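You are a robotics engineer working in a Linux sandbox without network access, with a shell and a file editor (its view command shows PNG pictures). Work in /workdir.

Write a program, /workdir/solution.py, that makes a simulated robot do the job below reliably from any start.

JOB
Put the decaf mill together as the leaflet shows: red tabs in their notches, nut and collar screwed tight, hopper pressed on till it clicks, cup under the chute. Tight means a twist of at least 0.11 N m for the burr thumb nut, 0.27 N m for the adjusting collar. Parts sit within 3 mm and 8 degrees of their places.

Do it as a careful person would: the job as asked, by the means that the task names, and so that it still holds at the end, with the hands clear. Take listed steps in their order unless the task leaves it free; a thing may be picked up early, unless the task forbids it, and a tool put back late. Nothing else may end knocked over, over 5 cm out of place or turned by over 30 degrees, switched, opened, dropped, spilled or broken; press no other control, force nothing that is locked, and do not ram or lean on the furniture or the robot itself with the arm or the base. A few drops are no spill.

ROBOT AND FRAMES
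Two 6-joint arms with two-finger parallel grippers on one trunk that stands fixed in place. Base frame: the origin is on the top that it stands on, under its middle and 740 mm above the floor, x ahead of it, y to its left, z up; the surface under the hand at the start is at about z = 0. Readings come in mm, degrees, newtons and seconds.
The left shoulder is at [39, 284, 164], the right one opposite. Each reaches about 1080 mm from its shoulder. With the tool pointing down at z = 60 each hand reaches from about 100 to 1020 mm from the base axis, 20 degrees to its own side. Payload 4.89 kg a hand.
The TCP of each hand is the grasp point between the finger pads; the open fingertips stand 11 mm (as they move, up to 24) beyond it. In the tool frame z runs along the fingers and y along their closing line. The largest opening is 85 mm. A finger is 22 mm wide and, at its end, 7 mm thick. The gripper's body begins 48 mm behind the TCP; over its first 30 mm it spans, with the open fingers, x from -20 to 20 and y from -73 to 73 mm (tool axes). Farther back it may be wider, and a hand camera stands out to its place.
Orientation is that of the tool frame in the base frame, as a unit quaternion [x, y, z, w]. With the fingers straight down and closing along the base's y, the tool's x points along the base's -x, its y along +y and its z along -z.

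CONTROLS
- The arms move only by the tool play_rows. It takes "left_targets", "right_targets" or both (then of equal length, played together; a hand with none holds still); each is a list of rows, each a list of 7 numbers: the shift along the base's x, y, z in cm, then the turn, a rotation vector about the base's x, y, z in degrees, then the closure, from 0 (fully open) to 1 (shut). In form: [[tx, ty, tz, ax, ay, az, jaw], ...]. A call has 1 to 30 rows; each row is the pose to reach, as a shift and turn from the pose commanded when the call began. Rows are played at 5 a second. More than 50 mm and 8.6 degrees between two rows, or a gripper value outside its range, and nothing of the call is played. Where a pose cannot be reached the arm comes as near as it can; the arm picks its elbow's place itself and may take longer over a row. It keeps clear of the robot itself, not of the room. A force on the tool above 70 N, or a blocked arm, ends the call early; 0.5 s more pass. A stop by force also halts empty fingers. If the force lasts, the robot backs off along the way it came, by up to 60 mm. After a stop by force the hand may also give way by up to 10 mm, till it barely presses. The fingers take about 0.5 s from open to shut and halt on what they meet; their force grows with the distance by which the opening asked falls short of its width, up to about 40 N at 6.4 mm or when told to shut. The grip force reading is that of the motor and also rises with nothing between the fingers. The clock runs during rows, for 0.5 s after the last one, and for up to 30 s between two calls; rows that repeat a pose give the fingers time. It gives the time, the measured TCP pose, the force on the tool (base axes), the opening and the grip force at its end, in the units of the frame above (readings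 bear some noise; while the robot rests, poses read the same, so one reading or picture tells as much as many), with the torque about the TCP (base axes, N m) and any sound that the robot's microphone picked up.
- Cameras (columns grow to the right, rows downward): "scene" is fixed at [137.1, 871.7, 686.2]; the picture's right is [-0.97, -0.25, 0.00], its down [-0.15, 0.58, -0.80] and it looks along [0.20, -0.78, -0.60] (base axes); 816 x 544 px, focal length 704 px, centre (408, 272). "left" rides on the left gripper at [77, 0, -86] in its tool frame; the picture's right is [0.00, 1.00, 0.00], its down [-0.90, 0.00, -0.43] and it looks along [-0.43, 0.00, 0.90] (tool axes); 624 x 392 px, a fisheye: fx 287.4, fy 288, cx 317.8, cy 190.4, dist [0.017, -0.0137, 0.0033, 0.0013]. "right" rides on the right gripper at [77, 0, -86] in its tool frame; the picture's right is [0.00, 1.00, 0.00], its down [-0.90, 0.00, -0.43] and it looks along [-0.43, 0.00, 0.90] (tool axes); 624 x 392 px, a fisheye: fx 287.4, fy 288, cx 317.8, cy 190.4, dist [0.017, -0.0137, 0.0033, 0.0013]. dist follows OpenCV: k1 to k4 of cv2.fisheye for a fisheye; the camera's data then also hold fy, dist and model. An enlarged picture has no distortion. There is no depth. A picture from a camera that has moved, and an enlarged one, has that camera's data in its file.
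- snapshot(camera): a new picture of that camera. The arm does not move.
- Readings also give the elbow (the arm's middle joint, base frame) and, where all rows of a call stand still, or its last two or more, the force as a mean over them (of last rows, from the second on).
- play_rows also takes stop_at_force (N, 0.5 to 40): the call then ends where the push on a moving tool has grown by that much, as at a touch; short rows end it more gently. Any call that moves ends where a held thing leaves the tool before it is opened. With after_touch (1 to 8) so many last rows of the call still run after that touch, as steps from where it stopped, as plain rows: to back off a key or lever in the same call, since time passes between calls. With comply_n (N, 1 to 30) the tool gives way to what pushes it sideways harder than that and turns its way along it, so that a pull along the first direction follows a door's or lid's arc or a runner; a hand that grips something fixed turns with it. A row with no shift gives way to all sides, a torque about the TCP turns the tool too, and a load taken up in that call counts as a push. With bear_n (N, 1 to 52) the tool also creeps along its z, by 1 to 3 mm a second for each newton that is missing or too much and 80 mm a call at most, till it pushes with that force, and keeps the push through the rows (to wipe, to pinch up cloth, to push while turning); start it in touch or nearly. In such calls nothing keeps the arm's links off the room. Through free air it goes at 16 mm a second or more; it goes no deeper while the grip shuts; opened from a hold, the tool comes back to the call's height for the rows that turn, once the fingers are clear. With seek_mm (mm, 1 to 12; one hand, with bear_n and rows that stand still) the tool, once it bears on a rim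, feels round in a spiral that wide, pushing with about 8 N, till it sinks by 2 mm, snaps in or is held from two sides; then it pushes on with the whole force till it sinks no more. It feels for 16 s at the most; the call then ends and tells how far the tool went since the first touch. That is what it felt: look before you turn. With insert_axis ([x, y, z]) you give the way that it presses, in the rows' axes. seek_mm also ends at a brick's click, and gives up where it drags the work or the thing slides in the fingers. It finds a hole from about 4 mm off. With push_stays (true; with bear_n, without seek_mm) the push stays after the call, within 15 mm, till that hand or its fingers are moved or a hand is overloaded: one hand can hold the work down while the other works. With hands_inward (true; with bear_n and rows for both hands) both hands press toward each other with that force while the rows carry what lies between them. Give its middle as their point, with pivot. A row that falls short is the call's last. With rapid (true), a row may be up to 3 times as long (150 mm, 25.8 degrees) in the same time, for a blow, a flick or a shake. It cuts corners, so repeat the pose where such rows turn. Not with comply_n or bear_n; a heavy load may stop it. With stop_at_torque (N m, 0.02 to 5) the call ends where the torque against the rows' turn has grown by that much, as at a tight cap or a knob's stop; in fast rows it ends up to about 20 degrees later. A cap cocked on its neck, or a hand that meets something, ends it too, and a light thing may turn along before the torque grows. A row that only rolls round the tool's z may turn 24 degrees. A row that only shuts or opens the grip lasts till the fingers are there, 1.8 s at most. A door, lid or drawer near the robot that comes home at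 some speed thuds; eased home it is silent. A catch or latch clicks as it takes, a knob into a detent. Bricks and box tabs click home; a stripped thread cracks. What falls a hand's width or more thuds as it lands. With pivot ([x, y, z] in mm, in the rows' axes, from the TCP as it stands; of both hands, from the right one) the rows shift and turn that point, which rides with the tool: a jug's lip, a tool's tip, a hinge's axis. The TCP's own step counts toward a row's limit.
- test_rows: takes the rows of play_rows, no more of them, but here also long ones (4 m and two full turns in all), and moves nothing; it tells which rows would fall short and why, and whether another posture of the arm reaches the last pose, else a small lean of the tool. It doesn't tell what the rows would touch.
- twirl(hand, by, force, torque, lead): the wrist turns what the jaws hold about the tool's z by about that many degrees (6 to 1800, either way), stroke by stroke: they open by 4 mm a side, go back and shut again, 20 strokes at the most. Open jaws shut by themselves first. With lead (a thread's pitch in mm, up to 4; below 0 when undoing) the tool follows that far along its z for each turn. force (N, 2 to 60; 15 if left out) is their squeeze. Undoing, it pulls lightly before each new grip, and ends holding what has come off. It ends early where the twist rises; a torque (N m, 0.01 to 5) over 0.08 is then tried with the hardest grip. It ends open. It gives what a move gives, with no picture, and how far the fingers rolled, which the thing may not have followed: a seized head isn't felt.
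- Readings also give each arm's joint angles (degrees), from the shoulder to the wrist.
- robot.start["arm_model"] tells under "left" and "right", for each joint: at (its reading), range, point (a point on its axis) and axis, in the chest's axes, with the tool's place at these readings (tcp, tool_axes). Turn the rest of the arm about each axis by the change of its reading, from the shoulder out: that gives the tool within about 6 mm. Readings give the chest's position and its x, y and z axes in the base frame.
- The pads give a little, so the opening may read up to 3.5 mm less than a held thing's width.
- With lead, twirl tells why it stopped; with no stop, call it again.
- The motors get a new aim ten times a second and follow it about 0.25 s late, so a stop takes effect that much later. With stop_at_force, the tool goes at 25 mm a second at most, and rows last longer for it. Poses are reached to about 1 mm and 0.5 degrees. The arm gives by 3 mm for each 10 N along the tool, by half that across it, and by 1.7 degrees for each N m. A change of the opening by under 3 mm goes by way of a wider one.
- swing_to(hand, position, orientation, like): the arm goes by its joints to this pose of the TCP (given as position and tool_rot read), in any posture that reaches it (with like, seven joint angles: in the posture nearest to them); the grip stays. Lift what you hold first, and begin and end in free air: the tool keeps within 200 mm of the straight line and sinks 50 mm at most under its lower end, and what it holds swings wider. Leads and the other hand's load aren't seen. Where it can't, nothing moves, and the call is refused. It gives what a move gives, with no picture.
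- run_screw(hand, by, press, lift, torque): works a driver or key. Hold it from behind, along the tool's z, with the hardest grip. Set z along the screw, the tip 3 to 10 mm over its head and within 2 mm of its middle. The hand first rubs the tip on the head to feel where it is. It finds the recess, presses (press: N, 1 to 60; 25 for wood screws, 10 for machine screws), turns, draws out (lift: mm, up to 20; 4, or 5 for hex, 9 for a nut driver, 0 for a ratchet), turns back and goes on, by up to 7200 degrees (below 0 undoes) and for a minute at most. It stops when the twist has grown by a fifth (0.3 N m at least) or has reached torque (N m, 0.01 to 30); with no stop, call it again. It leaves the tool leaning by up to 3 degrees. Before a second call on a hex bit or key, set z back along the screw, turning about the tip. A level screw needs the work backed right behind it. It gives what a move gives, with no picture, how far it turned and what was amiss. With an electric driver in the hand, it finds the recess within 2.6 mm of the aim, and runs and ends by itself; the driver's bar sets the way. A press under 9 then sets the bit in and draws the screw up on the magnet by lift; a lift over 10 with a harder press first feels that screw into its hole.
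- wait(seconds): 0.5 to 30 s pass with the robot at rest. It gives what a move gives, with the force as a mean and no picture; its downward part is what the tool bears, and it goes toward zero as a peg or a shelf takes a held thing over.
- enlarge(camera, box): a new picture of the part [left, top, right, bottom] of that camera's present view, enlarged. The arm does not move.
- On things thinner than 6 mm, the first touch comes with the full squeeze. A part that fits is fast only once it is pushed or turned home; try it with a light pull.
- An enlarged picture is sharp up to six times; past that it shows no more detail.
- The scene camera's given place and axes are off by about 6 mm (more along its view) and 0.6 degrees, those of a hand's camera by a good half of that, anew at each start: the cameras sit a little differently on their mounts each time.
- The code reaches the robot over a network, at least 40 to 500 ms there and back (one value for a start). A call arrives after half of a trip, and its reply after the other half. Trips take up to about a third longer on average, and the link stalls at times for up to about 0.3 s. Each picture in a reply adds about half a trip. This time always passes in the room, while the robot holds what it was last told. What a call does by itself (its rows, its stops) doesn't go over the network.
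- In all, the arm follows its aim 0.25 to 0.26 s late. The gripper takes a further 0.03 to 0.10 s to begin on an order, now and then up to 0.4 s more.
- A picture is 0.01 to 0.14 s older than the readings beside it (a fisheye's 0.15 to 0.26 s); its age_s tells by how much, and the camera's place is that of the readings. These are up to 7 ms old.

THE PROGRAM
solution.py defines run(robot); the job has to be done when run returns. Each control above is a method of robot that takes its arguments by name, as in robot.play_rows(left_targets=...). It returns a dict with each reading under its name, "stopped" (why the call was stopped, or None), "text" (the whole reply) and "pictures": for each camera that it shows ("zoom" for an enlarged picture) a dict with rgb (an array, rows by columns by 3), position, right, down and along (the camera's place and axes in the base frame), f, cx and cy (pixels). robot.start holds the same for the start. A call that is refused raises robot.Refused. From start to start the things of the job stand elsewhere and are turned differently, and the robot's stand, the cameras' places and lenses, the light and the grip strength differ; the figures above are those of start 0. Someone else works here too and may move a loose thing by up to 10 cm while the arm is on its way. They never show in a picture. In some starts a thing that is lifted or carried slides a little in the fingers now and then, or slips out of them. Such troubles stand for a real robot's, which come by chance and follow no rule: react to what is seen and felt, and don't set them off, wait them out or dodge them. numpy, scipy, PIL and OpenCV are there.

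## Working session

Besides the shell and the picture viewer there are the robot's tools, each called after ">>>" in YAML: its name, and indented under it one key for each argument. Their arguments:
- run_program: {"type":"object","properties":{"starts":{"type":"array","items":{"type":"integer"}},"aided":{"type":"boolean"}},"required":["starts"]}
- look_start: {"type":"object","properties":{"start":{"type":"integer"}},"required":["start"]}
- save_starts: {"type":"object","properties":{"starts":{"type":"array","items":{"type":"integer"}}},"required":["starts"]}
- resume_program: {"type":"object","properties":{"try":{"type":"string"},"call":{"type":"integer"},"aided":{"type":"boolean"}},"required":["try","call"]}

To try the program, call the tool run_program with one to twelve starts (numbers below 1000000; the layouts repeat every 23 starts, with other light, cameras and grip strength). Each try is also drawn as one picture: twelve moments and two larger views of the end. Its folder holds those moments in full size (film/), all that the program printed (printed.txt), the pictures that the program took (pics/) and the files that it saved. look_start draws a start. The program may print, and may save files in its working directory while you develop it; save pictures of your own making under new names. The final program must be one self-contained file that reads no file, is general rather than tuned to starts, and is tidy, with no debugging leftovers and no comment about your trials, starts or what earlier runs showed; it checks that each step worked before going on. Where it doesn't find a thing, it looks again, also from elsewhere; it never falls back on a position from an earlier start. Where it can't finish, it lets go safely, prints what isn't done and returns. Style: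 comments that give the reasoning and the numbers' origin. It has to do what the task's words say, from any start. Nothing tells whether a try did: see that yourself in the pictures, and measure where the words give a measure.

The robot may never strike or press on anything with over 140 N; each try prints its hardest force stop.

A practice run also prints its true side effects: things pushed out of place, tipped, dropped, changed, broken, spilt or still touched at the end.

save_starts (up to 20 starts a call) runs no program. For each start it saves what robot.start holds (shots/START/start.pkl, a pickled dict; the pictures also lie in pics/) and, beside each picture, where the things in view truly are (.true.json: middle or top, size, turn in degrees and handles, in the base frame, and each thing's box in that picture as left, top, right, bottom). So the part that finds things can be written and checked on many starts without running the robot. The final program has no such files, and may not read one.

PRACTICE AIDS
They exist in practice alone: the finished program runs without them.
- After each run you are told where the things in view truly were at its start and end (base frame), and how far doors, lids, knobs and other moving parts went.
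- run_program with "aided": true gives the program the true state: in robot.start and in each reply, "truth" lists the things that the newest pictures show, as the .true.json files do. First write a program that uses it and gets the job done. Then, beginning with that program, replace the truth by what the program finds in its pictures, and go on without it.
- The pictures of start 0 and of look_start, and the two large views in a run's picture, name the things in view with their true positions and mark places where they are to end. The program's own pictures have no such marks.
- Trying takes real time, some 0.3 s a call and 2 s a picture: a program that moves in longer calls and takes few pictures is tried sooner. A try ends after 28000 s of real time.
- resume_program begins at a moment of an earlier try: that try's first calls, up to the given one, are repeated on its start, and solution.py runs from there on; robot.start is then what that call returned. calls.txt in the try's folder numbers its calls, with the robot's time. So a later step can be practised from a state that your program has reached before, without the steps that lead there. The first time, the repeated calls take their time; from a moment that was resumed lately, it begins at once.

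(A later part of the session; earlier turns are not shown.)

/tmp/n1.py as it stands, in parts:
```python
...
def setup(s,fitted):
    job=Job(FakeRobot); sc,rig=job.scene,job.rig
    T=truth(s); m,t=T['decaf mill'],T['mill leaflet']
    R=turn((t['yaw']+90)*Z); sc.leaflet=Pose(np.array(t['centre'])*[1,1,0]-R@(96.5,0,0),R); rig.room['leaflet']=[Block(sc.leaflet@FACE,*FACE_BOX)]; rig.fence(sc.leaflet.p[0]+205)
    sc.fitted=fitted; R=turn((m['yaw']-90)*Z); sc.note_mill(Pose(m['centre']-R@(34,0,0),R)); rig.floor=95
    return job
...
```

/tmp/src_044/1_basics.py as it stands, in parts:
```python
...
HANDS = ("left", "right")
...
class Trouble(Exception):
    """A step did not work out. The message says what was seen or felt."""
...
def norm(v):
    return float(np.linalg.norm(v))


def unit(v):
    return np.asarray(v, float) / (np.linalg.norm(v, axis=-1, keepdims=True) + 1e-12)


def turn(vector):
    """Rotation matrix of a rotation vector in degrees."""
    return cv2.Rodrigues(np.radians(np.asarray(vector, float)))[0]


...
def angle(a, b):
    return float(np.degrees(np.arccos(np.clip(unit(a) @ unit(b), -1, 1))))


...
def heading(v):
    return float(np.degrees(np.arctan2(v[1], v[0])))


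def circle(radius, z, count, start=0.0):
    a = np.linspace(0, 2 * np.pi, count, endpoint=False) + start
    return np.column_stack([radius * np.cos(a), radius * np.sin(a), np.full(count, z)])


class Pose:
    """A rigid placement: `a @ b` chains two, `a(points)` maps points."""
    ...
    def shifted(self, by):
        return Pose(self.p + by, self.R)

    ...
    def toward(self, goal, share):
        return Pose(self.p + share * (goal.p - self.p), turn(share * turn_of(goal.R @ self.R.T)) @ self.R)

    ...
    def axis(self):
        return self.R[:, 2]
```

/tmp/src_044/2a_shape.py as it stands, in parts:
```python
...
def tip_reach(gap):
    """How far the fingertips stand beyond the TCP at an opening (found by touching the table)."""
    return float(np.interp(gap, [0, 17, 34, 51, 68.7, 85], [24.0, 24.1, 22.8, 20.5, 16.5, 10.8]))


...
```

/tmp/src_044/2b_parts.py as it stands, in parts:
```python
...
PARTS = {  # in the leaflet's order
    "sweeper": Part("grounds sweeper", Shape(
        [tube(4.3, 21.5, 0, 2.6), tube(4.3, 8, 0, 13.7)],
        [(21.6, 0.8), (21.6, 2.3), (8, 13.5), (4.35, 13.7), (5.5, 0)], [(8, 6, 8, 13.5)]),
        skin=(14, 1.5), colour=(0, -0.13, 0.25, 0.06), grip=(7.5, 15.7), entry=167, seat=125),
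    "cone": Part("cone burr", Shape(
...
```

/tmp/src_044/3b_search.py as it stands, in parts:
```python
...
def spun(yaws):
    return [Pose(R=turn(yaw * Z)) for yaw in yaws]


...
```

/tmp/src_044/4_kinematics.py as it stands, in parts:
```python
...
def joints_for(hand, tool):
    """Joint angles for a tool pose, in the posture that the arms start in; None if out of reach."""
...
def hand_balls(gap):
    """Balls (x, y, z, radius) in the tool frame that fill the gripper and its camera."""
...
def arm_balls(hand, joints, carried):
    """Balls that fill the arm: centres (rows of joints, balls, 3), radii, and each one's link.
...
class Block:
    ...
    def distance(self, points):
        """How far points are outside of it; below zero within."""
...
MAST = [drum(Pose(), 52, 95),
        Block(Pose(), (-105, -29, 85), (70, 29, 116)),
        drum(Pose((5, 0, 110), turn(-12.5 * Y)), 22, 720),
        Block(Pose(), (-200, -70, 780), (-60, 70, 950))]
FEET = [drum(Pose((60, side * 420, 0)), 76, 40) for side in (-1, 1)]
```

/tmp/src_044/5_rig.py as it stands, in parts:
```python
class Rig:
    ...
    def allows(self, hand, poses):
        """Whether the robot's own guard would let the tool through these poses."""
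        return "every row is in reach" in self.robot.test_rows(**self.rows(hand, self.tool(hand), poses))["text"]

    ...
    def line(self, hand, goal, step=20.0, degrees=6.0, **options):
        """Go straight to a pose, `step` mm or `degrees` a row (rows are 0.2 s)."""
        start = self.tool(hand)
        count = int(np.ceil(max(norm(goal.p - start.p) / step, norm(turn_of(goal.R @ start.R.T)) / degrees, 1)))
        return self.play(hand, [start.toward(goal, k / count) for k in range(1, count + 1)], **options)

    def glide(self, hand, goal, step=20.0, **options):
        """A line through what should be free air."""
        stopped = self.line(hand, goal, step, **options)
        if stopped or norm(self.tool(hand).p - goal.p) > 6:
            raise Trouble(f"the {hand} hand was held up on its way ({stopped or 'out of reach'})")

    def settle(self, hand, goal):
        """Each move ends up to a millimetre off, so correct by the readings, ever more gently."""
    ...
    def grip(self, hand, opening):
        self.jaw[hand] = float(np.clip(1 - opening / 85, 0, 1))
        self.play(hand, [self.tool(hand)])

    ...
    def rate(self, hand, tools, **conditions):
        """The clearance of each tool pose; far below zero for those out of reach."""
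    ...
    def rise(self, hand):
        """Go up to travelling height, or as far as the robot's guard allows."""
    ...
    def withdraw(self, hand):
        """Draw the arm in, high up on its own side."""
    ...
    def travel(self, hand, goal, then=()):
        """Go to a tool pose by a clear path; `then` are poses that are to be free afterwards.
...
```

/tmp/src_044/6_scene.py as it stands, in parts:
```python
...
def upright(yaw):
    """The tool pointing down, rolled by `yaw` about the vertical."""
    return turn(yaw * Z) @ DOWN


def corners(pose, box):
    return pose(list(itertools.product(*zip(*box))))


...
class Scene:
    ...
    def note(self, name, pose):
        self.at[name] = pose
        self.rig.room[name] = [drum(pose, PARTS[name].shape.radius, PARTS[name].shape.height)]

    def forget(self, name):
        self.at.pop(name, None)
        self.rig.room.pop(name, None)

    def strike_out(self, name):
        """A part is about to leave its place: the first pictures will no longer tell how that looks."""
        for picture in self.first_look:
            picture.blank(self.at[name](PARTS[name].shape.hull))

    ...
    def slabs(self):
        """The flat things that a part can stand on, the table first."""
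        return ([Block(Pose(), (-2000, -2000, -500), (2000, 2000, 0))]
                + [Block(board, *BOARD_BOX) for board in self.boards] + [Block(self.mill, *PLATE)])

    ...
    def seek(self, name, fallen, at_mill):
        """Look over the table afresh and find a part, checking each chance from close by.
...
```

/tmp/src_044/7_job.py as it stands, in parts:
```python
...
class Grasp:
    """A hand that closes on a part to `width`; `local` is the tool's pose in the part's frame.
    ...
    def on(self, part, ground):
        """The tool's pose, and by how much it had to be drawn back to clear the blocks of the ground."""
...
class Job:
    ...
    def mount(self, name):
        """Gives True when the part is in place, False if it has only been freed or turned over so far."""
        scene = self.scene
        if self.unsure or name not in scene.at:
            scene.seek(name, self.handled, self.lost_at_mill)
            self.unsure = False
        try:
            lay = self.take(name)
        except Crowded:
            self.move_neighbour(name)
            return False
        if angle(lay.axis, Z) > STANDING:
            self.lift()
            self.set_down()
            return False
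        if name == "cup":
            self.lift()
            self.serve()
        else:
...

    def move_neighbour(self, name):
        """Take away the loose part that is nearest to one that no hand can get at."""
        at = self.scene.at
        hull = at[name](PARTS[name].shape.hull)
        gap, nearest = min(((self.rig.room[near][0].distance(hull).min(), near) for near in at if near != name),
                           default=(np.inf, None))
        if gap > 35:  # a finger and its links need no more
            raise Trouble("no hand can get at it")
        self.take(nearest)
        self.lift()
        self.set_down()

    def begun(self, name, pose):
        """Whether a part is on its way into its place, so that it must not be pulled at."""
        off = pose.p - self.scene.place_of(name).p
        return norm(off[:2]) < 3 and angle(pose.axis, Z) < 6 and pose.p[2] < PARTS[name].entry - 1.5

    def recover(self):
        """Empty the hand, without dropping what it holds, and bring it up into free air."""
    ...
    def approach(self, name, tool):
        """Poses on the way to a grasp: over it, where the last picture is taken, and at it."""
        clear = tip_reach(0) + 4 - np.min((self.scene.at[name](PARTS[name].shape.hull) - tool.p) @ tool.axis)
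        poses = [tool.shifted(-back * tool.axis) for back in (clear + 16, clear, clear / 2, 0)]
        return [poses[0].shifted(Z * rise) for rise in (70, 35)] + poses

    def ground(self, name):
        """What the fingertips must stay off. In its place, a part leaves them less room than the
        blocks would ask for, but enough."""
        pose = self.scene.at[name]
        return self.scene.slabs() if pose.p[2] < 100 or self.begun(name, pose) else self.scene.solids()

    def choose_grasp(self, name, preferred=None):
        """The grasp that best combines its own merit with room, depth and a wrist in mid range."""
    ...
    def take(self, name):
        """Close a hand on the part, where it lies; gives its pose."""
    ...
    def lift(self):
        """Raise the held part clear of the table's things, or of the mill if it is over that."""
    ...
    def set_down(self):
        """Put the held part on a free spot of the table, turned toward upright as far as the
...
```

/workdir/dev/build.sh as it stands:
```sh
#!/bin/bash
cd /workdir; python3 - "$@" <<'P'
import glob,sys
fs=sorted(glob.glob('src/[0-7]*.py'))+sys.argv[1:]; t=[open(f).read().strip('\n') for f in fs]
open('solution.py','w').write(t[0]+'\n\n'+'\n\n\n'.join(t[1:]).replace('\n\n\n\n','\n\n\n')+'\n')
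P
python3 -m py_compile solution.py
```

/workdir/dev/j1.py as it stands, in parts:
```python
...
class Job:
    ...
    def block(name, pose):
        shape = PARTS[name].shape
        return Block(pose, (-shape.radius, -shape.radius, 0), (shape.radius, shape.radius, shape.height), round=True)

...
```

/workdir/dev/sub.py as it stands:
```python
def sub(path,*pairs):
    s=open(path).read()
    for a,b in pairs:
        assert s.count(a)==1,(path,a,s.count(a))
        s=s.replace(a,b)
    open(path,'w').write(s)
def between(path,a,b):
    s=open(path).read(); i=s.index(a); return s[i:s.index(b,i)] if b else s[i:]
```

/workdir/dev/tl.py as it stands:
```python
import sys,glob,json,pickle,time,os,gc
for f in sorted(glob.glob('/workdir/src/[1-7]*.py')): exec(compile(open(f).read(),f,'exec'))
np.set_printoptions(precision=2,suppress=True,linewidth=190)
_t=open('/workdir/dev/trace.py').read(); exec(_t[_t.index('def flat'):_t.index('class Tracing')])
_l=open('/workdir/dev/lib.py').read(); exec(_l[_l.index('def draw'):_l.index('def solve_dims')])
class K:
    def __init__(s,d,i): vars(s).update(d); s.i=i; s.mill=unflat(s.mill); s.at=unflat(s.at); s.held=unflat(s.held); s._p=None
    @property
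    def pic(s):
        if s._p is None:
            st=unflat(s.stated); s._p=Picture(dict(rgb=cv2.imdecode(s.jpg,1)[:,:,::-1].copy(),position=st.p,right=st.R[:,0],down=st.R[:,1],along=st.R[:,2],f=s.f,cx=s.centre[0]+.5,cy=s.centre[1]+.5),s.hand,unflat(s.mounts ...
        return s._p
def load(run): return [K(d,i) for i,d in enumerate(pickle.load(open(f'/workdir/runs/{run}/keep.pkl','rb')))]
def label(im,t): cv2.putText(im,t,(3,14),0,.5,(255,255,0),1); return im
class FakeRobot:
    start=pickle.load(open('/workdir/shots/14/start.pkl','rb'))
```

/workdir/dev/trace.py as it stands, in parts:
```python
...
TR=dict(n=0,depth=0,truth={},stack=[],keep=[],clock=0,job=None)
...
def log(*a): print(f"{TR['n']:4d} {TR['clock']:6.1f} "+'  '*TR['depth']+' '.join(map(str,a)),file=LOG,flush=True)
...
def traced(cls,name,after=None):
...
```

View /workdir/view/n2381.png

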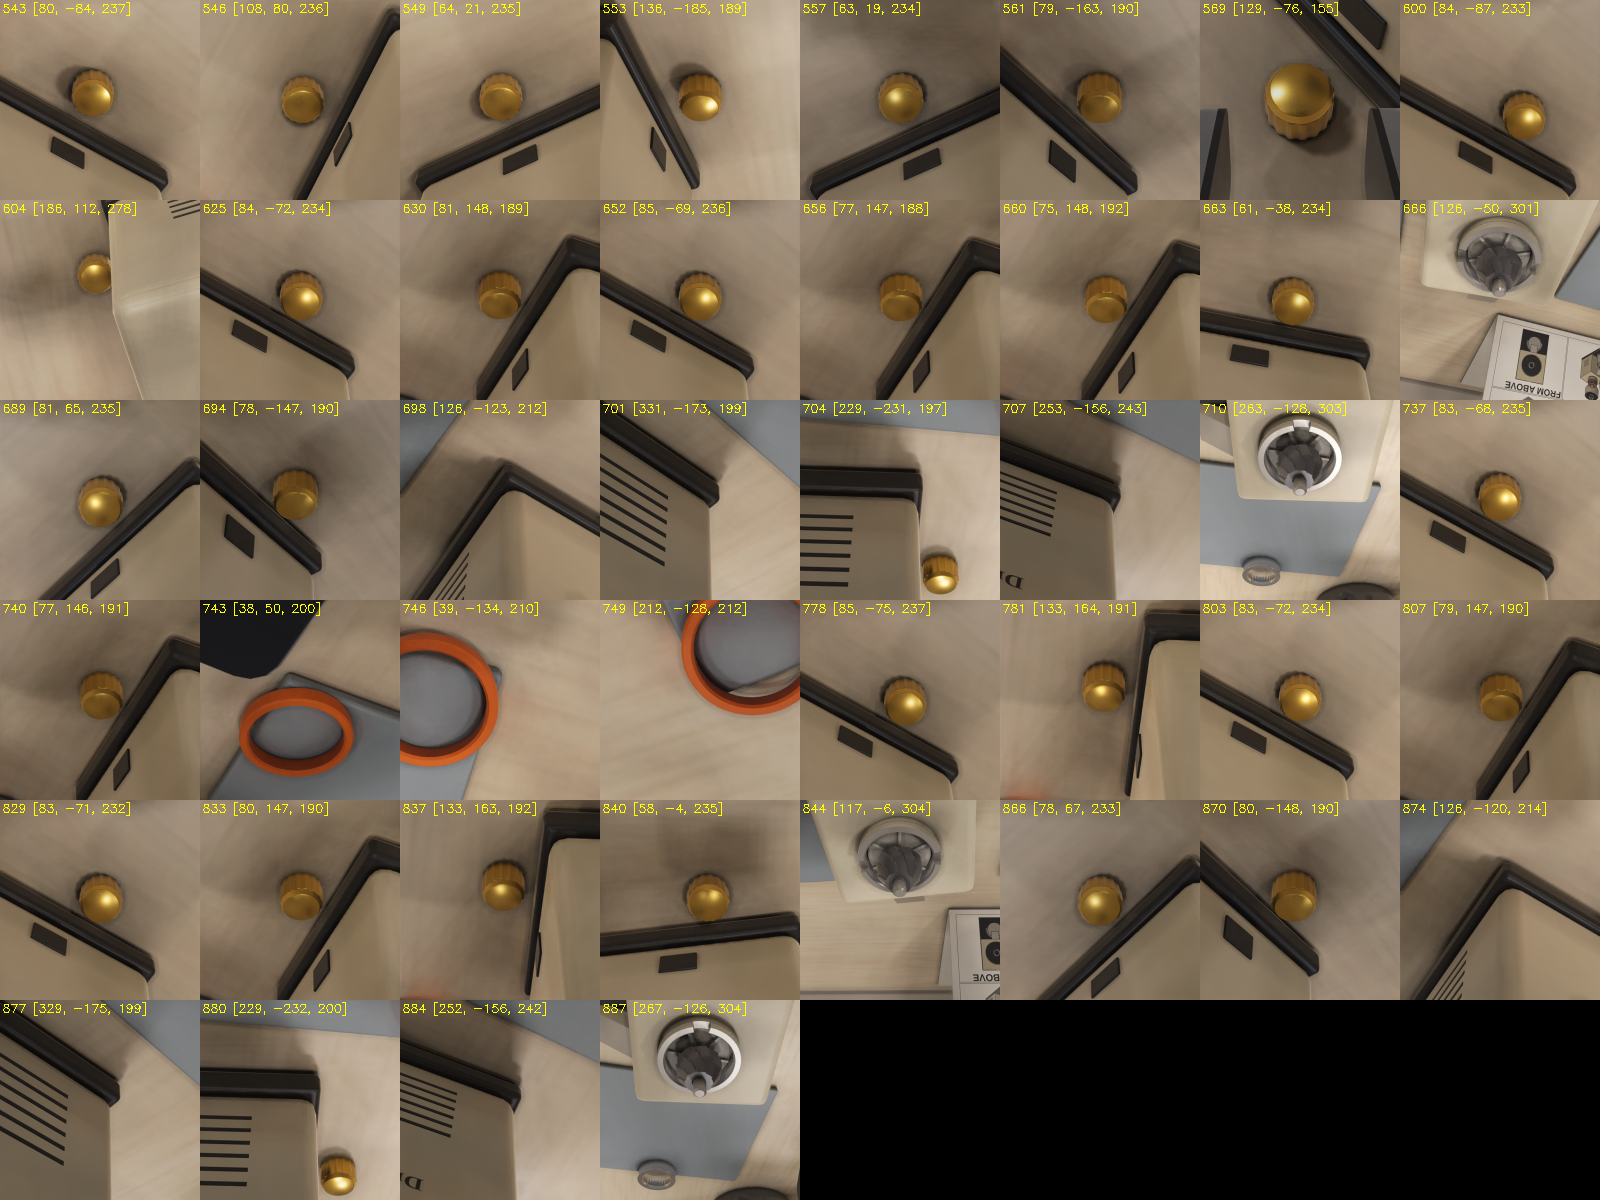

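```bash
cd /workdir; cat dev/corner.py; grep -n "def circle" -A4 src/*.py; python3 - <<'E'
import sys; sys.path.insert(0,'dev')
from sub import sub
sub('src/7_job.py',
('''        except Crowded:
            self.move_neighbour(name)
''','''        except Crowded:
            self.make_room(name)
'''),
('''    def move_neighbour(self, name):
        """Take away the loose part that is nearest to one that no hand can get at."""
''','''    def make_room(self, name):
        """No hand can get at this part: take away a loose one next to it, or else push it out."""
'''),
('''            raise Trouble("no hand can get at it")
        self.take(nearest)
        self.lift()
        self.set_down()
''','''            return self.push_out(name)
        self.take(nearest)
        self.lift()
        self.set_down()

    def ways_out(self, name):
        """The shifts by which a part can slide freely to a roomier place, the roomiest first."""
        hull = self.scene.at[name](PARTS[name].shape.hull)
        blocks = [block for thing, some in self.rig.room.items() if thing != name for block in some] + MAST + FEET
        blocks += [slab for slab in self.scene.slabs() if slab.distance(hull - 4 * Z).min() > 0]
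        rated = []
        for way, length in itertools.product(circle(1, 0, 36), (30, 50, 70)):
            path = hull + np.linspace(0, length, 8)[:, None, None] * way
            gaps = np.min([block.distance(path).min(axis=1) for block in blocks], axis=0)
            if gaps.min() > min(gaps[0], 3) - 1 and gaps[-1] > gaps[0] + 6:
                rated.append((gaps[-1] - length / 10, length * way))
        return [shift for _, shift in sorted(rated, key=lambda way: -way[0])]

    def plan_push(self, name):
        """A hand and its tool poses, from above, that bring shut fingers behind a part and push it out."""
        part, pose, balls = PARTS[name], self.scene.at[name], hand_balls(0)
        hull, middle = pose(part.shape.hull), pose(part.middle)
        tips = corners(Pose(), ((-11, -8, tip_reach(0) - 10), (11, 8, tip_reach(0))))
        attitudes = [upright(yaw) @ turn(lean * Y) for lean in range(-42, 43, 7) for yaw in range(0, 360, 10)]
        for shift in self.ways_out(name):
            way, pushes = unit(shift), []
            for R in attitudes:
                if abs(R[:, 1] @ way) > 0.94:  # with a finger's back square on, a round part stays before it
                    ends = tips @ R.T
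                    behind = np.min((hull - middle) @ way) - np.ptp(ends @ way) / 2 - 4
                    start = middle - ends.mean(axis=0) + behind * way
                    start[2] = hull[:, 2].min() + 3 - ends[:, 2].min()
                    pushes.append([Pose(start + offset, R) for offset in
                                   (100 * Z, 60 * Z, 25 * Z, 0, shift / 2, shift, shift - 5 * way + 30 * Z)])
            for hand, push in itertools.product(HANDS, pushes):
                around = {"carried": balls, "partner": False, "floor": -15}
                if min(self.rig.rate(hand, push[:3], **around).min(),
                       self.rig.rate(hand, push[3:], ignore=(name,), **around).min()) > 2:
                    yield hand, push
                    break

    def push_out(self, name):
        rig = self.rig
        for self.hand, push in itertools.islice(self.plan_push(name), 4):
            rig.travel(self.hand, push[0], push)
            rig.grip(self.hand, 0)
            if rig.allows(self.hand, push):
                break
        else:
            raise Trouble("no hand can get at it")
        self.handled = self.unsure = True
        self.scene.strike_out(name)
        for tool in (push[3], push[5], push[6]):
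            rig.glide(self.hand, tool, 5, stop_at_force=5)
        rig.rise(self.hand)
'''))
E
cat > /tmp/n3.py <<'E'
__name__='x'
exec(open('/tmp/n1.py').read())
job=setup(12,['sweeper','cone']); sc,rig=job.scene,job.rig
sc.boards=[Pose((240,220,0)),Pose((250,-197,0),turn(3*Z))]
sc.note('seal',Pose((138,-125,8))); sc.note('cup',Pose((292,-171,8)))
for p in ((165,-2),(169,-2),(160,-10),(171,-15),(166,15),(173,-30),(63,0),(68,10),(140,-385),(50,40)):
    sc.note('nut',Pose((*p,0))); t0=time.time()
    try: g=job.choose_grasp('nut'); tool,back=g.on(sc.at['nut'],job.ground('nut')); s=f'grasp lean {angle(tool.axis,-Z):.0f} back {back} cross {(tool(tip_reach(18.4)*Z)-sc.at["nut"].p)@tool.axis/tool.axis[2]:.1f}'
    except Crowded: s='crowded'
    w=job.ways_out('nut'); r=next(job.plan_push('nut'),None)
    print(p,s,len(w),r and (r[0],r[1][3].p,r[1][3].axis,r[1][5].p-r[1][3].p),round(time.time()-t0,1),flush=True)
E
timeout 120 python3 /tmp/n3.py
```

```text
# practice: parts are first pushed against something, then the job has to get at them
CORN={}
def dirn(b): return np.array([np.cos(np.radians(b)),np.sin(np.radians(b)),0])
def corner(job,name,lying,kinds):
    rig,sc,rng=job.rig,job.scene,CORN['rng']; part=PARTS[name]; r=part.shape.radius; TR['part']=name
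    if name not in sc.at: sc.seek(name,False,False)
    while angle(job.take(name).axis,Z)>STANDING: job.lift(); job.set_down()
    job.lift(); hand=job.hand; s=MIRROR[hand][1]; held=rig.held[hand][1]
    for k in range(900):
        kind=kinds[min(k//150,len(kinds)-1)]
        if kind=='mast': n=dirn(rng.uniform(-45,45)); p=48*n
        elif kind=='foot': m=np.array([1,rng.choice([-1,1]),1]); n=dirn(rng.uniform(10,110))*m; p=np.array([60,-420,0])*m+74*n
        elif kind=='wall': n=-X; p=np.array([sc.leaflet.p[0]+208,rng.uniform(-400,100),0])
        elif kind=='side': y=rng.choice([-1,1]); n=y*sc.mill.R[:,1]; p=sc.mill((rng.uniform(-25,20),y*(51 if lying and r>25 else 54.5),0))
        elif kind=='back': n=-sc.mill.R[:,0]; p=sc.mill((-56 if lying and r>25 else -60,rng.uniform(-20,20),0))
        spot=sc.on_ground((p+n*(r+rng.uniform(45,75)))[None])[0]
        if min(b.distance(spot+5*Z) for b in MAST+FEET+sum(rig.room.values(),[]))<part.shape.span+14: continue
        if min([b.distance(p+n*r+5*Z) for q in sc.at for b in rig.room[q]])<part.shape.span+8: continue
        if lying:
            R=turn((heading(n)+rng.choice([90,-90]))*Z)@DOWN@turn(58*Y); goal=Pose(spot+part.shape.resting(R@held.axis).p-R@held.p,R)
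        else: goal=Pose(spot,turn(rng.uniform(0,360)*Z))@held.inverse()
        lean=45 if kind in('mast','foot') else 32; gap=min(r*1.1,40)
        R=turn((heading(n))*Z)@DOWN@turn(lean*Y); low=np.array([-11*np.sign(R[2,0]),0,tip_reach(gap)])
        track=np.linspace(p+n*2*r,spot+n*(r+45),12); h=sc.on_ground(np.vstack([track+d for d in circle(25,0,6)]))[:,2].clip(0,8).max()+(r*.7 if lying and r>20 else 1.8)
        a,b=[Pose(q*[1,1,0]+h*Z-R@low,R) for q in (spot+n*(r+35),p+n*(2*r-4))]
        rm=rig.rate(hand,[goal,goal.shifted(50*Z),goal.shifted(110*Z)],partner=False,floor=-20,carried=hand_balls(min(part.width+8,85))).min()
        rp=rig.rate(hand,[a,a.shifted(50*Z),a.shifted(110*Z),a.toward(b,.5),b.shifted(16*n)],partner=False,floor=-20,carried=hand_balls(gap)).min()
        if rm>6 and rp>2: break
    else: log('##### no corner',name); job.set_down(); return
    log('##### CORNER',name,kind,p,n*100,'lying',lying)
    rig.travel(hand,goal.shifted(16*Z),[goal,a,b]); rig.line(hand,goal.shifted(-8*Z),2,stop_at_force=3); job.let_go()
    rig.travel(hand,a.shifted(110*Z),[a,b]); rig.grip(hand,gap); rig.line(hand,a,stop_at_force=4)
    with contextlib.suppress(Trouble): rig.settle(hand,a)
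    rig.line(hand,b,4,stop_at_force=2.5); rig.line(hand,a.shifted(15*Z)); rig.rise(hand)
def spot_for(sc,rng,kind):
    if kind=='mast': n=dirn(rng.uniform(-40,40)); return 49*n,n
    if kind=='foot': m=np.array([1,rng.choice([-1,1]),1]); n=dirn(rng.uniform(10,110))*m; return np.array([60,-420,0])*m+75*n,n
    if kind=='wall': return np.array([sc.leaflet.p[0]+205,rng.uniform(-400,50),0]),-X
    if kind=='side': y=rng.choice([-1,1]); return sc.mill((rng.uniform(-25,20),y*55,0)),y*sc.mill.R[:,1]
    if kind=='back': return sc.mill((-60.5,rng.uniform(-20,20),0)),-sc.mill.R[:,0]
    if kind=='chute': return sc.mill((55,0,14)),sc.mill.R[:,0]
def place(job,name,kinds):
    rig,sc,rng=job.rig,job.scene,CORN['rng']; part=PARTS[name]; r=part.shape.radius; TR['part']=name
    if name not in sc.at: sc.seek(name,False,False)
    if kinds[0] in PARTS:
        host=kinds[0]; sc.examine(HANDS[int(sc.at[host].p[1]<0)],host)
        while angle(job.take(name).axis,Z)>STANDING: job.lift(); job.set_down()
        job.lift(); hand=job.hand; top=sc.at[host](Z*PARTS[host].shape.height)
        goals=[Pose(top+Z*4,turn(s*Z))@rig.held[hand][1].inverse() for s in range(0,360,30)]
        goal=goals[np.argmax(rig.rate(hand,goals,partner=False,floor=0,ignore=(host,)))]; log('##### INTO',name,host,top)
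        rig.travel(hand,goal); rig.settle(hand,goal); job.let_go(); return
    home=sc.at[name]
    for k in range(200):
        kind=kinds[min(k//20,len(kinds)-1)]; p,n=spot_for(sc,rng,kind); q=p+n*(r+1.5)
        hs=sc.on_ground(q+circle(r+1,0,12))[:,2]
        if np.ptp(hs)>0 or min(b.distance(q+5*Z) for o in sc.at if o!=name for b in rig.room[o])<r+10: continue
        q[2]=hs[0]; sc.note(name,Pose(q))
        try: g=job.choose_grasp(name); tool=g.on(sc.at[name],job.ground(name))[0]; way=job.approach(name,tool); break
        except Trouble: log('##### no grasp at',kind,q)
        finally: sc.note(name,home)
    log('##### PLACE',name,kind,q)
    job.ways_to_grip=lambda nm,h:[Grasp(h,t@g.local,g.width,0) for t in spun(range(0,360,15)) if h==g.hand]
    try:
        while angle(job.take(name).axis,Z)>STANDING: job.lift(); job.set_down()
    finally: del job.ways_to_grip
    job.lift(); hand=job.hand; d=q-(tool@rig.held[hand][1]).p; way=[w.shifted(d) for w in way]
    rig.travel(hand,way[0],way); rig.glide(hand,way[2],stop_at_force=6); rig.glide(hand,way[4],4); rig.settle(hand,way[4]); rig.line(hand,way[5].shifted(Z),2,stop_at_force=4); job.let_go()
def run_corner(self):
    rig,sc=self.rig,self.scene; rng=CORN['rng']=np.random.default_rng(int(abs(rig.tool('left').p[0])*10))
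    plan=min(PLANS,key=lambda pl:norm(rig.tool('left').p[:2]-pl[0]))[1]; log('##### plan',plan)
    for name,lying,kinds in plan:
        self.failed=[]
        try: corner(self,name,lying,kinds.split()+['mast','foot','wall']) if lying else place(self,name,kinds.split()+['mast','foot','wall'])
        except Trouble as e: log('##### cornering failed',e); self.recover()
        sc.forget(name); self.unsure=True
        CORN['handled']=True; ok=self.persist(name); log('##### RESULT',name,ok); print(name,kinds,ok)
        if not ok: break
    for h in HANDS: rig.withdraw(h)
Job.run=run_corner
_mount2=Job.mount
def mount2(self,name):
    self.handled=True
    if name in('hopper','ring','cup') and (self.unsure and (self.scene.seek(name,True,False) or setattr(self,'unsure',False)) or True) and name in self.scene.at and angle(self.scene.at[name].axis,Z)<STANDING:
        self.scene.examine(self.hand,name)
        if angle(self.scene.at[name].axis,Z)<STANDING: return True
    return _mount2(self,name)
Job.mount=mount2
_take=Job.take
def take(self,name):
    t=TR['truth'].get(name); log('##### lies',name,t and (t['centre'],t['tilt']),'seen tilt %.0f'%angle(self.scene.at[name].axis,Z)); return _take(self,name)
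Job.take=take
_wu=Rig.way_up
def wu(self,hand,tool,*a,**c):
    r=_wu(self,hand,tool,*a,**c)
    if not c and (r[1].any() or r[0]<1): log('##### way_up',round(r[0],1),r[1])
    return r
Rig.way_up=wu
src/1_basics.py:73:def circle(radius, z, count, start=0.0):
src/1_basics.py-74-    a = np.linspace(0, 2 * np.pi, count, endpoint=False) + start
src/1_basics.py-75-    return np.column_stack([radius * np.cos(a), radius * np.sin(a), np.full(count, z)])
src/1_basics.py-76-
src/1_basics.py-77-
(165, -2) crowded 51 None 24.4
(169, -2) crowded 51 None 24.5
(160, -10) grasp lean 28 back 2.0 cross 8.1 48 ('left', array([162.08, -35.33,  29.35]), array([ 0.31,  0.18, -0.93]), array([-10.26,  28.19,   0.  ])) 22.8
(171, -15) crowded 49 None 24.2
```

```bash
cd /workdir; python3 - <<'E'
s=open('src/7_job.py').read()
a=s.index('    def plan_push(self, name):'); b=s.index('    def push_out(self, name):')
s=s[:a]+'''    def pushes(self, name):
        """Hands, each with tool poses that bring its shut fingers down behind a part and push it out."""
        part, pose = PARTS[name], self.scene.at[name]
        hull, middle = pose(part.shape.hull), pose(part.middle)
        tips = corners(Pose(), ((-11, -8, tip_reach(0) - 10), (11, 8, tip_reach(0))))
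        around = {"carried": hand_balls(0), "partner": False, "floor": -15}
        for shift in self.ways_out(name):
            way, starts = unit(shift), []
            # With a finger's back nearly square on, a round part stays before it.
            for skew, lean in itertools.product((0, -18, 18, 180, 162, 198), range(-42, 43, 7)):
                R = upright(heading(way) + 90 + skew) @ turn(lean * Y)
                ends = tips @ R.T
                start = middle - ends.mean(axis=0) + way * (np.min((hull - middle) @ way) - np.ptp(ends @ way) / 2 - 5)
                start[2] = hull[:, 2].min() + 3 - ends[:, 2].min()
                starts += [Pose(start + aside * np.cross(Z, way), R) for aside in (-4, 0, 4)]
            offsets = (100 * Z, 60 * Z, 25 * Z, 0 * Z, shift / 2, shift, shift - 5 * way + 30 * Z)
            for hand in HANDS:
                room = self.rig.rate(hand, starts, **around)
                for k in np.argsort(-room)[:np.sum(room > 2)]:
                    push = [starts[k].shifted(offset) for offset in offsets]
                    track = np.vstack([tool(tips) for tool in push])
                    if (self.rig.rate(hand, push, ignore=(name,), **around).min() > 2
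                            and min(slab.distance(track).min() for slab in self.scene.slabs()) > 1):
                        yield hand, push
                        break

'''+s[b:]
s=s.replace('self.plan_push(name)','self.pushes(name)')
open('src/7_job.py','w').write(s)
E
sed -i 's/plan_push/pushes/' /tmp/n3.py; sed -i 's/for p in ((165,-2).*/for p in eval(sys.argv[1]):/' /tmp/n3.py
(timeout 50 python3 /tmp/n3.py "((165,-2),(169,-2),(171,-15),(166,15),(173,-30))" & timeout 50 python3 /tmp/n3.py "((63,0),(68,10),(140,-385),(50,40),(160,-10))"; wait)
```

```text
(165, -2) crowded 51 None 7.3
(63, 0) crowded 61 None 10.0
(169, -2) crowded 51 None 7.4
(68, 10) crowded 62 ('right', array([91.6 , -2.14, 28.97]), array([-0.38, -0.43, -0.82]), array([-35.  ,  60.62,   0.  ])) 11.1
(171, -15) crowded 49 None 6.7
(140, -385) grasp lean 28 back 0.0 cross 7.7 54 ('left', array([ 145.04, -351.81,   28.2 ]), array([-0.53, -0.41, -0.74]), array([ 23.94, -65.78,   0.  ])) 4.2
(166, 15) crowded 52 None 7.0
(50, 40) grasp lean 42 back 0.0 cross 6.8 59 ('left', array([41.17, 64.27, 29.35]), array([-0.3 , -0.36, -0.88]), array([ 53.62, -45.  ,   0.  ])) 4.6
(173, -30) grasp lean 28 back 4.0 cross 12.3 45 None 6.1
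(160, -10) grasp lean 28 back 2.0 cross 8.1 48 ('left', array([159.67, -39.71,  29.35]), array([ 0.28,  0.22, -0.93]), array([-10.26,  28.19,   0.  ])) 6.8
```

```bash
cd /workdir; cat > /tmp/n4.py <<'E'
__name__='x'
exec(open('/tmp/n1.py').read())
job=setup(12,['sweeper','cone']); sc,rig=job.scene,job.rig
sc.boards=[Pose((240,220,0)),Pose((250,-197,0),turn(3*Z))]
sc.note('seal',Pose((138,-125,8))); sc.note('cup',Pose((292,-171,8)))
sc.note('nut',Pose((165,-2,0))); name='nut'; part=PARTS[name]; pose=sc.at[name]
hull, middle = pose(part.shape.hull), pose(part.middle)
tips = corners(Pose(), ((-11, -8, tip_reach(0) - 10), (11, 8, tip_reach(0))))
around = {"carried": hand_balls(0), "partner": False, "floor": -15}
print([(round(heading(w)),round(norm(w))) for w in job.ways_out(name)])
res=[]
for h in (100,110,120,-90,-100,-110):
  way=turn(h*Z)@X
  for skew, lean in itertools.product((0, -18, 18,30,-30, 180, 162, 198), range(-42, 43, 7)):
    R = upright(heading(way) + 90 + skew) @ turn(lean * Y); ends = tips @ R.T
    start = middle - ends.mean(axis=0) + way * (np.min((hull - middle) @ way) - np.ptp(ends @ way) / 2 - 5)
    start[2] = hull[:, 2].min() + 3 - ends[:, 2].min()
    for aside in (-8,-4,0,4,8):
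      tool=Pose(start + aside * np.cross(Z, way), R)
      for hand in HANDS:
        q=joints_for(hand,tool)
        if q is None: continue
        c,rr,l=arm_balls(hand,q[None],around['carried'])
        d=[round(float((b.distance(c)-rr).min()),1) for b in rig.room['mill'][:2]+MAST[:3]+rig.room['nut']]
        res.append((round(rig.rate(hand,[tool],**around)[0],1),hand,h,skew,lean,aside,d))
res.sort(key=lambda r:-r[0])
for r in res[:24]: print(*r)
E
timeout 60 python3 /tmp/n4.py
```

```text
[(-170, 50), (180, 50), (-160, 50), (170, 50), (140, 70), (-150, 50), (160, 50), (-150, 70), (-140, 50), (150, 70), (150, 50), (130, 70), (-130, 50), (-140, 70), (-160, 70), (140, 50), (160, 70), (120, 70), (-170, 30), (180, 30), (-160, 30), (170, 30), (-120, 50), (-150, 30), (-170, 70), (160, 30), (170, 70), (130, 50), (-140, 30), (180, 70), (-130, 70), (150, 30), (110, 70), (-130, 30), (-110, 50), (140, 30), (-120, 30), (120, 50), (-120, 70), (100, 70), (130, 30), (-110, 30), (-100, 50), (120, 30), (-110, 70), (110, 50), (-100, 30), (-100, 70), (110, 30), (-90, 70), (-90, 50)]
7.0 right 100 198 -28 8 [9.0, 14.0, 26.5, 8.5, 49.0, 7.0]
6.9 left -90 -30 -21 -8 [6.9, 10.7, 26.0, 13.5, 57.4, 7.8]
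6.9 right -90 -30 -21 -8 [6.9, 10.7, 26.0, 13.5, 10.5, 7.8]
5.9 left 110 30 42 8 [5.9, 10.0, 29.3, 9.1, 19.2, 8.6]
5.8 left 100 198 -21 8 [8.8, 13.8, 27.6, 17.5, 12.3, 5.8]
5.8 right 100 198 -21 8 [8.8, 13.8, 27.6, 17.5, 58.8, 5.8]
5.1 right 100 198 -28 4 [5.1, 10.0, 28.1, 11.2, 51.0, 5.6]
5.0 left 110 30 35 8 [5.0, 8.7, 31.6, 8.1, 14.6, 8.2]
4.5 left 100 198 -21 4 [4.8, 9.8, 29.4, 20.7, 15.3, 4.5]
4.5 right 100 198 -21 4 [4.8, 9.8, 29.4, 20.7, 60.5, 4.5]
4.4 right 110 198 -28 8 [4.4, 9.4, 31.6, 11.2, 57.2, 7.0]
4.2 left 110 198 -21 8 [4.2, 8.2, 40.2, 20.2, 20.4, 5.8]
4.2 right 110 198 -21 8 [4.2, 8.2, 40.2, 20.2, 64.6, 5.8]
4.1 left -90 -30 -28 -8 [7.1, 12.1, 23.2, 4.1, 47.6, 7.9]
3.9 right 100 18 35 4 [5.7, 9.3, 22.6, 3.9, 44.4, 6.5]
3.9 right 100 198 -35 4 [5.7, 10.3, 22.6, 3.9, 44.4, 6.5]
3.2 left -90 -30 -28 -4 [3.2, 8.1, 27.1, 8.1, 50.2, 7.7]
3.1 right 110 180 -28 8 [5.3, 10.3, 9.6, 3.1, 33.2, 3.4]
3.0 left -90 -18 -21 -4 [3.0, 8.0, 4.6, 6.5, 37.2, 4.5]
3.0 right -90 -18 -21 -4 [3.0, 8.0, 4.6, 6.5, 10.6, 4.5]
3.0 left -90 -30 -21 -4 [3.0, 6.9, 28.4, 17.0, 59.6, 6.7]
3.0 right -90 -30 -21 -4 [3.0, 6.9, 28.4, 17.0, 13.4, 6.7]
2.7 right 110 18 35 8 [5.0, 8.9, 24.1, 2.7, 51.8, 7.5]
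2.7 right 110 198 -35 8 [5.0, 9.7, 24.1, 2.7, 51.8, 7.5]
```

```bash
cd /workdir; python3 - <<'E'
s=open('src/7_job.py').read()
a=s.index('    def pushes(self, name):'); b=s.index('    def begun(self, name, pose):')
s=s[:a]+'''    def pushes(self, name):
        """Hands, each with tool poses that bring its shut fingers over a part, down behind it, and push."""
        part, pose = PARTS[name], self.scene.at[name]
        hull, middle = pose(part.shape.hull), pose(part.middle)
        tips = corners(Pose(), ((-11, -8, tip_reach(0) - 10), (11, 8, tip_reach(0))))
        over, around = Z * (np.ptp(hull[:, 2]) + 5), {"carried": hand_balls(0), "partner": False, "floor": -15}
        for shift in self.ways_out(name):
            starts = []
            # With a finger's back nearly square on, a round part stays before it.
            for skew, side, lean in itertools.product((0, -14, 14, -26, 26), (90, -90), range(-42, 43, 7)):
                facing = turn((heading(shift) + skew) * Z)
                R = facing @ upright(side) @ turn(lean * Y)
                start = middle - R @ tips.mean(axis=0) + facing[:, 0] * (np.min((hull - middle) @ facing[:, 0]) - 13)
                start[2] = hull[:, 2].min() + 3 - np.min(tips @ R[2])
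                starts += [Pose(start + aside * facing[:, 1], R) for aside in (0, -5, 5)]
            offsets = (shift + over + 80 * Z, shift + over + 40 * Z, shift + over, shift / 2 + over, over,
                       0 * Z, shift / 2, shift)
            for hand in HANDS:
                for start in itertools.compress(starts, self.rig.rate(hand, starts, **around) > 2):
                    push = [start.shifted(offset) for offset in offsets]
                    track = np.vstack([tool(tips) for tool in push])
                    if (self.rig.rate(hand, push, ignore=(name,), **around).min() > 2
                            and min(slab.distance(track).min() for slab in self.scene.slabs()) > 1):
                        yield hand, push
                        break

    def push_out(self, name):
        rig = self.rig
        for hand, push in itertools.islice(self.pushes(name), 4):
            self.hand = hand
            rig.travel(hand, push[0], push)
            rig.grip(hand, 0)
            if rig.allows(hand, push):
                break
        else:
            raise Trouble("no hand can get at it")
        self.handled = self.unsure = True
        self.scene.strike_out(name)
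        for tool in push[1:] + [push[-1].toward(push[-2], 0.25)]:
            rig.glide(hand, tool, 5, stop_at_force=5)
        rig.rise(hand)

'''+s[b:]
open('src/7_job.py','w').write(s)
E
cat > dev/shove.py <<'E'
# practice: the nut is first pushed against the mill's back, then the job has to get at it
def run_shove(self):
    rig,sc=self.rig,self.scene; name='nut'; TR['part']=name
    sc.seek(name,False,False); home=sc.at[name]; self.handled=True
    q=sc.mill((-82,14,0)) if sc.mill.R[0,0]>0 and sc.mill.p[0]<260 else np.array([76.,8,0])
    inward=sc.mill.R[:,0]*8 if q[0]>80 else np.array([-7.,0,0])
    while True:
        sc.note(name,Pose(q))
        try:
            g=self.choose_grasp(name); tool,back=g.on(sc.at[name],self.ground(name)); way=self.approach(name,tool)
            if back<2.5: break
        except Trouble: pass
        q=q-unit(inward); inward=inward+unit(inward)
    sc.note(name,home); log('##### PLACE',q,inward)
    _w=Job.ways_to_grip
    Job.ways_to_grip=lambda j,nm,h:[Grasp(h,t@g.local,g.width,0) for t in spun(range(0,360,15)) if h==g.hand]
    self.take(name); Job.ways_to_grip=_w
    self.lift(); hand=self.hand; d=q+2*Z-(tool@rig.held[hand][1]).p; way=[w.shifted(d) for w in way]
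    rig.travel(hand,way[0],way); rig.glide(hand,way[2],stop_at_force=6); rig.glide(hand,way[4],4); rig.settle(hand,way[4]); rig.line(hand,way[5],2,stop_at_force=4)
    rig.line(hand,way[5].shifted(inward),2,stop_at_force=3); rig.held[hand]=None; rig.grip(hand,22); rig.line(hand,way[4],3); rig.line(hand,way[2],8); rig.rise(hand)
    sc.forget(name); self.unsure=True; self.failed=[]
    for k in range(4):
        try:
            sc.seek(name,True,False); print('lies',TR['truth'][name]['centre'])
            try: self.take(name); self.lift(); print('taken'); self.set_down(); break
            except Crowded: self.make_room(name); print('pushed')
        except Trouble as e: print(e); self.recover()
    for h in HANDS: rig.withdraw(h)
Job.run=run_shove
traced(Job,'push_out')
E
(timeout 30 python3 /tmp/n3.py "((165,-2),(169,-2),(171,-15))" & timeout 30 python3 /tmp/n3.py "((63,0),(166,15))"; wait); dev/build.sh dev/trace.py dev/shove.py
```

```text
(63, 0) crowded 61 ('left', array([ 78.9 , -10.03,  48.95]), array([-0.46, -0.08, -0.88]), array([ -6.08,  34.47, -19.6 ])) 6.2
(165, -2) crowded 51 None 10.7
(166, 15) crowded 52 None 10.6
(169, -2) crowded 51 None 10.3
```

```bash
cd /workdir; dev/build.sh; cp dev/solution_044.py solution.py; cat > /tmp/n5.py <<'E'
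__name__='x'
exec(open('/tmp/n1.py').read())
job=setup(12,['sweeper','cone']); sc,rig=job.scene,job.rig
sc.boards=[Pose((240,220,0)),Pose((250,-197,0),turn(3*Z))]
sc.note('seal',Pose((138,-125,8))); sc.note('cup',Pose((292,-171,8)))
sc.note('nut',Pose((165,-2,0))); name='nut'; part=PARTS[name]; pose=sc.at[name]
hull, middle = pose(part.shape.hull), pose(part.middle)
tips = corners(Pose(), ((-11, -8, tip_reach(0) - 10), (11, 8, tip_reach(0))))
over, around = Z * (np.ptp(hull[:, 2]) + 5), {"carried": hand_balls(0), "partner": False, "floor": -15}
res=[]
np.set_printoptions(precision=0)
for shift in job.ways_out(name):
  for skew, side, lean in itertools.product((0, -14, 14, -26, 26), (90, -90), range(-42, 43, 7)):
    facing = turn((heading(shift) + skew) * Z)
    R = facing @ upright(side) @ turn(lean * Y)
    start = middle - R @ tips.mean(axis=0) + facing[:, 0] * (np.min((hull - middle) @ facing[:, 0]) - 13)
    start[2] = hull[:, 2].min() + 3 - np.min(tips @ R[2])
    for aside in (0,-5,5):
      st=Pose(start + aside * facing[:, 1], R)
      if min(sl.distance(st(tips)).min() for sl in sc.slabs())<-1: continue
      offsets = (shift + over + 80 * Z, shift + over + 40 * Z, shift + over, shift / 2 + over, over, 0 * Z, shift / 2, shift)
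      for hand in HANDS:
        r0=rig.rate(hand,[st],**around)[0]
        if r0<-1: continue
        push=[st.shifted(o) for o in offsets]; r=rig.rate(hand, push, ignore=(name,), **around)
        track = np.vstack([tool(tips) for tool in push])
        res.append((round(min(r0,r.min()),1),hand,round(heading(shift)),round(norm(shift)),skew,side,lean,aside,round(r0,1),r,[round(slab.distance(track).min(),1) for slab in sc.slabs()]))
res.sort(key=lambda r:-r[0])
for r in res[:20]: print(*r)
E
timeout 60 python3 /tmp/n5.py
```

```text
-11.5 right 130 30 -14 90 28 5 -0.8 [ 21.  21. -10.   4.   5.  -1.  -1. -11.] [np.float64(3.0), np.float64(104.0), np.float64(59.7), np.float64(-0.7)]
-11.5 right 130 30 -14 -90 -28 5 -0.1 [ 21.   8.  -6.   9.   5.  -0.  -1. -11.] [np.float64(3.0), np.float64(104.0), np.float64(59.7), np.float64(-0.7)]
-14.5 right 110 30 14 90 42 5 0.5 [  9.   9. -10.  -3.   2.   0.  -3. -15.] [np.float64(3.0), np.float64(97.6), np.float64(59.7), np.float64(3.7)]
-14.5 right 110 30 14 -90 -42 5 0.5 [  9.   9. -10.  -3.   2.   0.  -3. -15.] [np.float64(3.0), np.float64(97.6), np.float64(59.7), np.float64(3.7)]
-14.7 right 100 70 14 90 28 5 -0.8 [ 12.  12. -14.  -8.   6.  -1.  -9. -15.] [np.float64(3.0), np.float64(58.5), np.float64(59.9), np.float64(-0.7)]
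-15.0 right 130 30 0 90 42 5 -0.3 [ 16.   8. -15.  -5.   0.  -0.  -5. -15.] [np.float64(3.0), np.float64(101.3), np.float64(60.0), np.float64(3.7)]
-15.0 right 130 30 0 -90 -42 5 -0.3 [ 16.   8. -15.  -5.   0.  -0.  -5. -15.] [np.float64(3.0), np.float64(101.3), np.float64(60.0), np.float64(3.7)]
-16.2 right 140 30 -26 90 28 5 -0.8 [ 26.  18.  -9.   1.   6.  -1.  -4. -16.] [np.float64(3.0), np.float64(108.1), np.float64(59.9), np.float64(-0.7)]
-16.2 right 140 30 -26 -90 -28 5 0.8 [ 25.   8. -10.   5.   6.   1.  -4. -16.] [np.float64(3.0), np.float64(108.1), np.float64(59.9), np.float64(-0.7)]
-16.7 right 110 30 0 90 28 5 -0.6 [ 14.  14. -15.  -6.   7.  -1.  -6. -17.] [np.float64(3.0), np.float64(100.0), np.float64(60.3), np.float64(0.4)]
-16.8 right 120 30 0 90 35 5 -0.4 [ 15.  15.  -7.   2.   4.  -0.  -5. -17.] [np.float64(3.0), np.float64(100.3), np.float64(59.5), np.float64(1.6)]
-16.8 right 120 30 0 -90 -35 5 -0.4 [ 15.  10.  -7.   2.   4.  -0.  -5. -17.] [np.float64(3.0), np.float64(100.3), np.float64(59.5), np.float64(1.6)]
-16.9 right 110 30 0 -90 -28 5 2.4 [ 14.  -3. -17.  -3.   7.   2.  -3. -17.] [np.float64(3.0), np.float64(100.0), np.float64(60.3), np.float64(0.4)]
-17.0 left 110 30 0 -90 -21 5 1.6 [ 14.   8. -17.  -3.   7.   2.  -3. -17.] [np.float64(3.0), np.float64(99.9), np.float64(60.3), np.float64(0.4)]
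-17.0 right 110 30 0 -90 -21 5 1.6 [ 14.   8. -17.  -3.   7.   2.  -3. -17.] [np.float64(3.0), np.float64(99.9), np.float64(60.3), np.float64(0.4)]
-20.1 right 120 30 -14 90 28 0 -0.8 [ 16.  12. -17. -10.   4.  -1. -11. -20.] [np.float64(3.0), np.float64(101.7), np.float64(62.0), np.float64(-0.7)]
-20.2 right 140 30 -14 90 42 5 0.4 [ 22.   4. -20.  -9.   2.   0.  -9. -20.] [np.float64(3.0), np.float64(105.9), np.float64(59.8), np.float64(3.7)]
-20.2 right 140 30 -14 -90 -42 5 0.4 [ 22.   4. -20.  -9.   2.   0.  -9. -20.] [np.float64(3.0), np.float64(105.9), np.float64(59.8), np.float64(3.7)]
-20.8 right 150 30 -26 90 42 5 0.5 [ 26.   1. -21. -11.   2.   0. -11. -21.] [np.float64(3.0), np.float64(110.7), np.float64(59.7), np.float64(3.7)]
-20.8 right 150 30 -26 -90 -42 5 0.5 [ 26.   1. -21. -11.   2.   0. -11. -21.] [np.float64(3.0), np.float64(110.7), np.float64(59.7), np.float64(3.7)]
```

```bash
cd /workdir; python3 - <<'E'
import sys; sys.path.insert(0,'dev')
from sub import sub
sub('src/7_job.py',('(30, 50, 70)','(17, 30, 60)'),('gaps[0] + 6','gaps[0] + 3'),('for aside in (0, -5, 5)]','for aside in (0, -8, 8)]'),('(0, -14, 14, -26, 26)','(0, -12, 12)'))
E
sed -i 's/r\[1\]\[3\].p,r\[1\]\[3\].axis,r\[1\]\[5\].p-r\[1\]\[3\].p/r[1][5].p,r[1][5].axis,r[1][7].p-r[1][5].p/' /tmp/n3.py
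(timeout 40 python3 /tmp/n3.py "((165,-2),(169,-2),(171,-15),(167,-12))" & timeout 40 python3 /tmp/n3.py "((63,0),(166,15),(68,10),(162,8))"; wait)
```

```text
(165, -2) crowded 51 None 6.8
(63, 0) crowded 57 None 8.4
(169, -2) crowded 51 None 6.6
(166, 15) crowded 52 None 6.7
(171, -15) crowded 51 None 6.4
(68, 10) crowded 59 ('left', array([87.14, -8.82, 29.35]), array([-0.35, -0.07, -0.93]), array([ 0., 60.,  0.])) 4.8
(162, 8) crowded 52 ('left', array([159.44, -18.73,  29.35]), array([ 0.32,  0.17, -0.93]), array([-10.93,  13.02,   0.  ])) 5.5
(167, -12) grasp lean 28 back 4.0 cross 12.3 51 ('left', array([160.73, -38.08,  29.35]), array([ 0.34,  0.12, -0.93]), array([-5.81, 15.97,  0.  ])) 5.9
```

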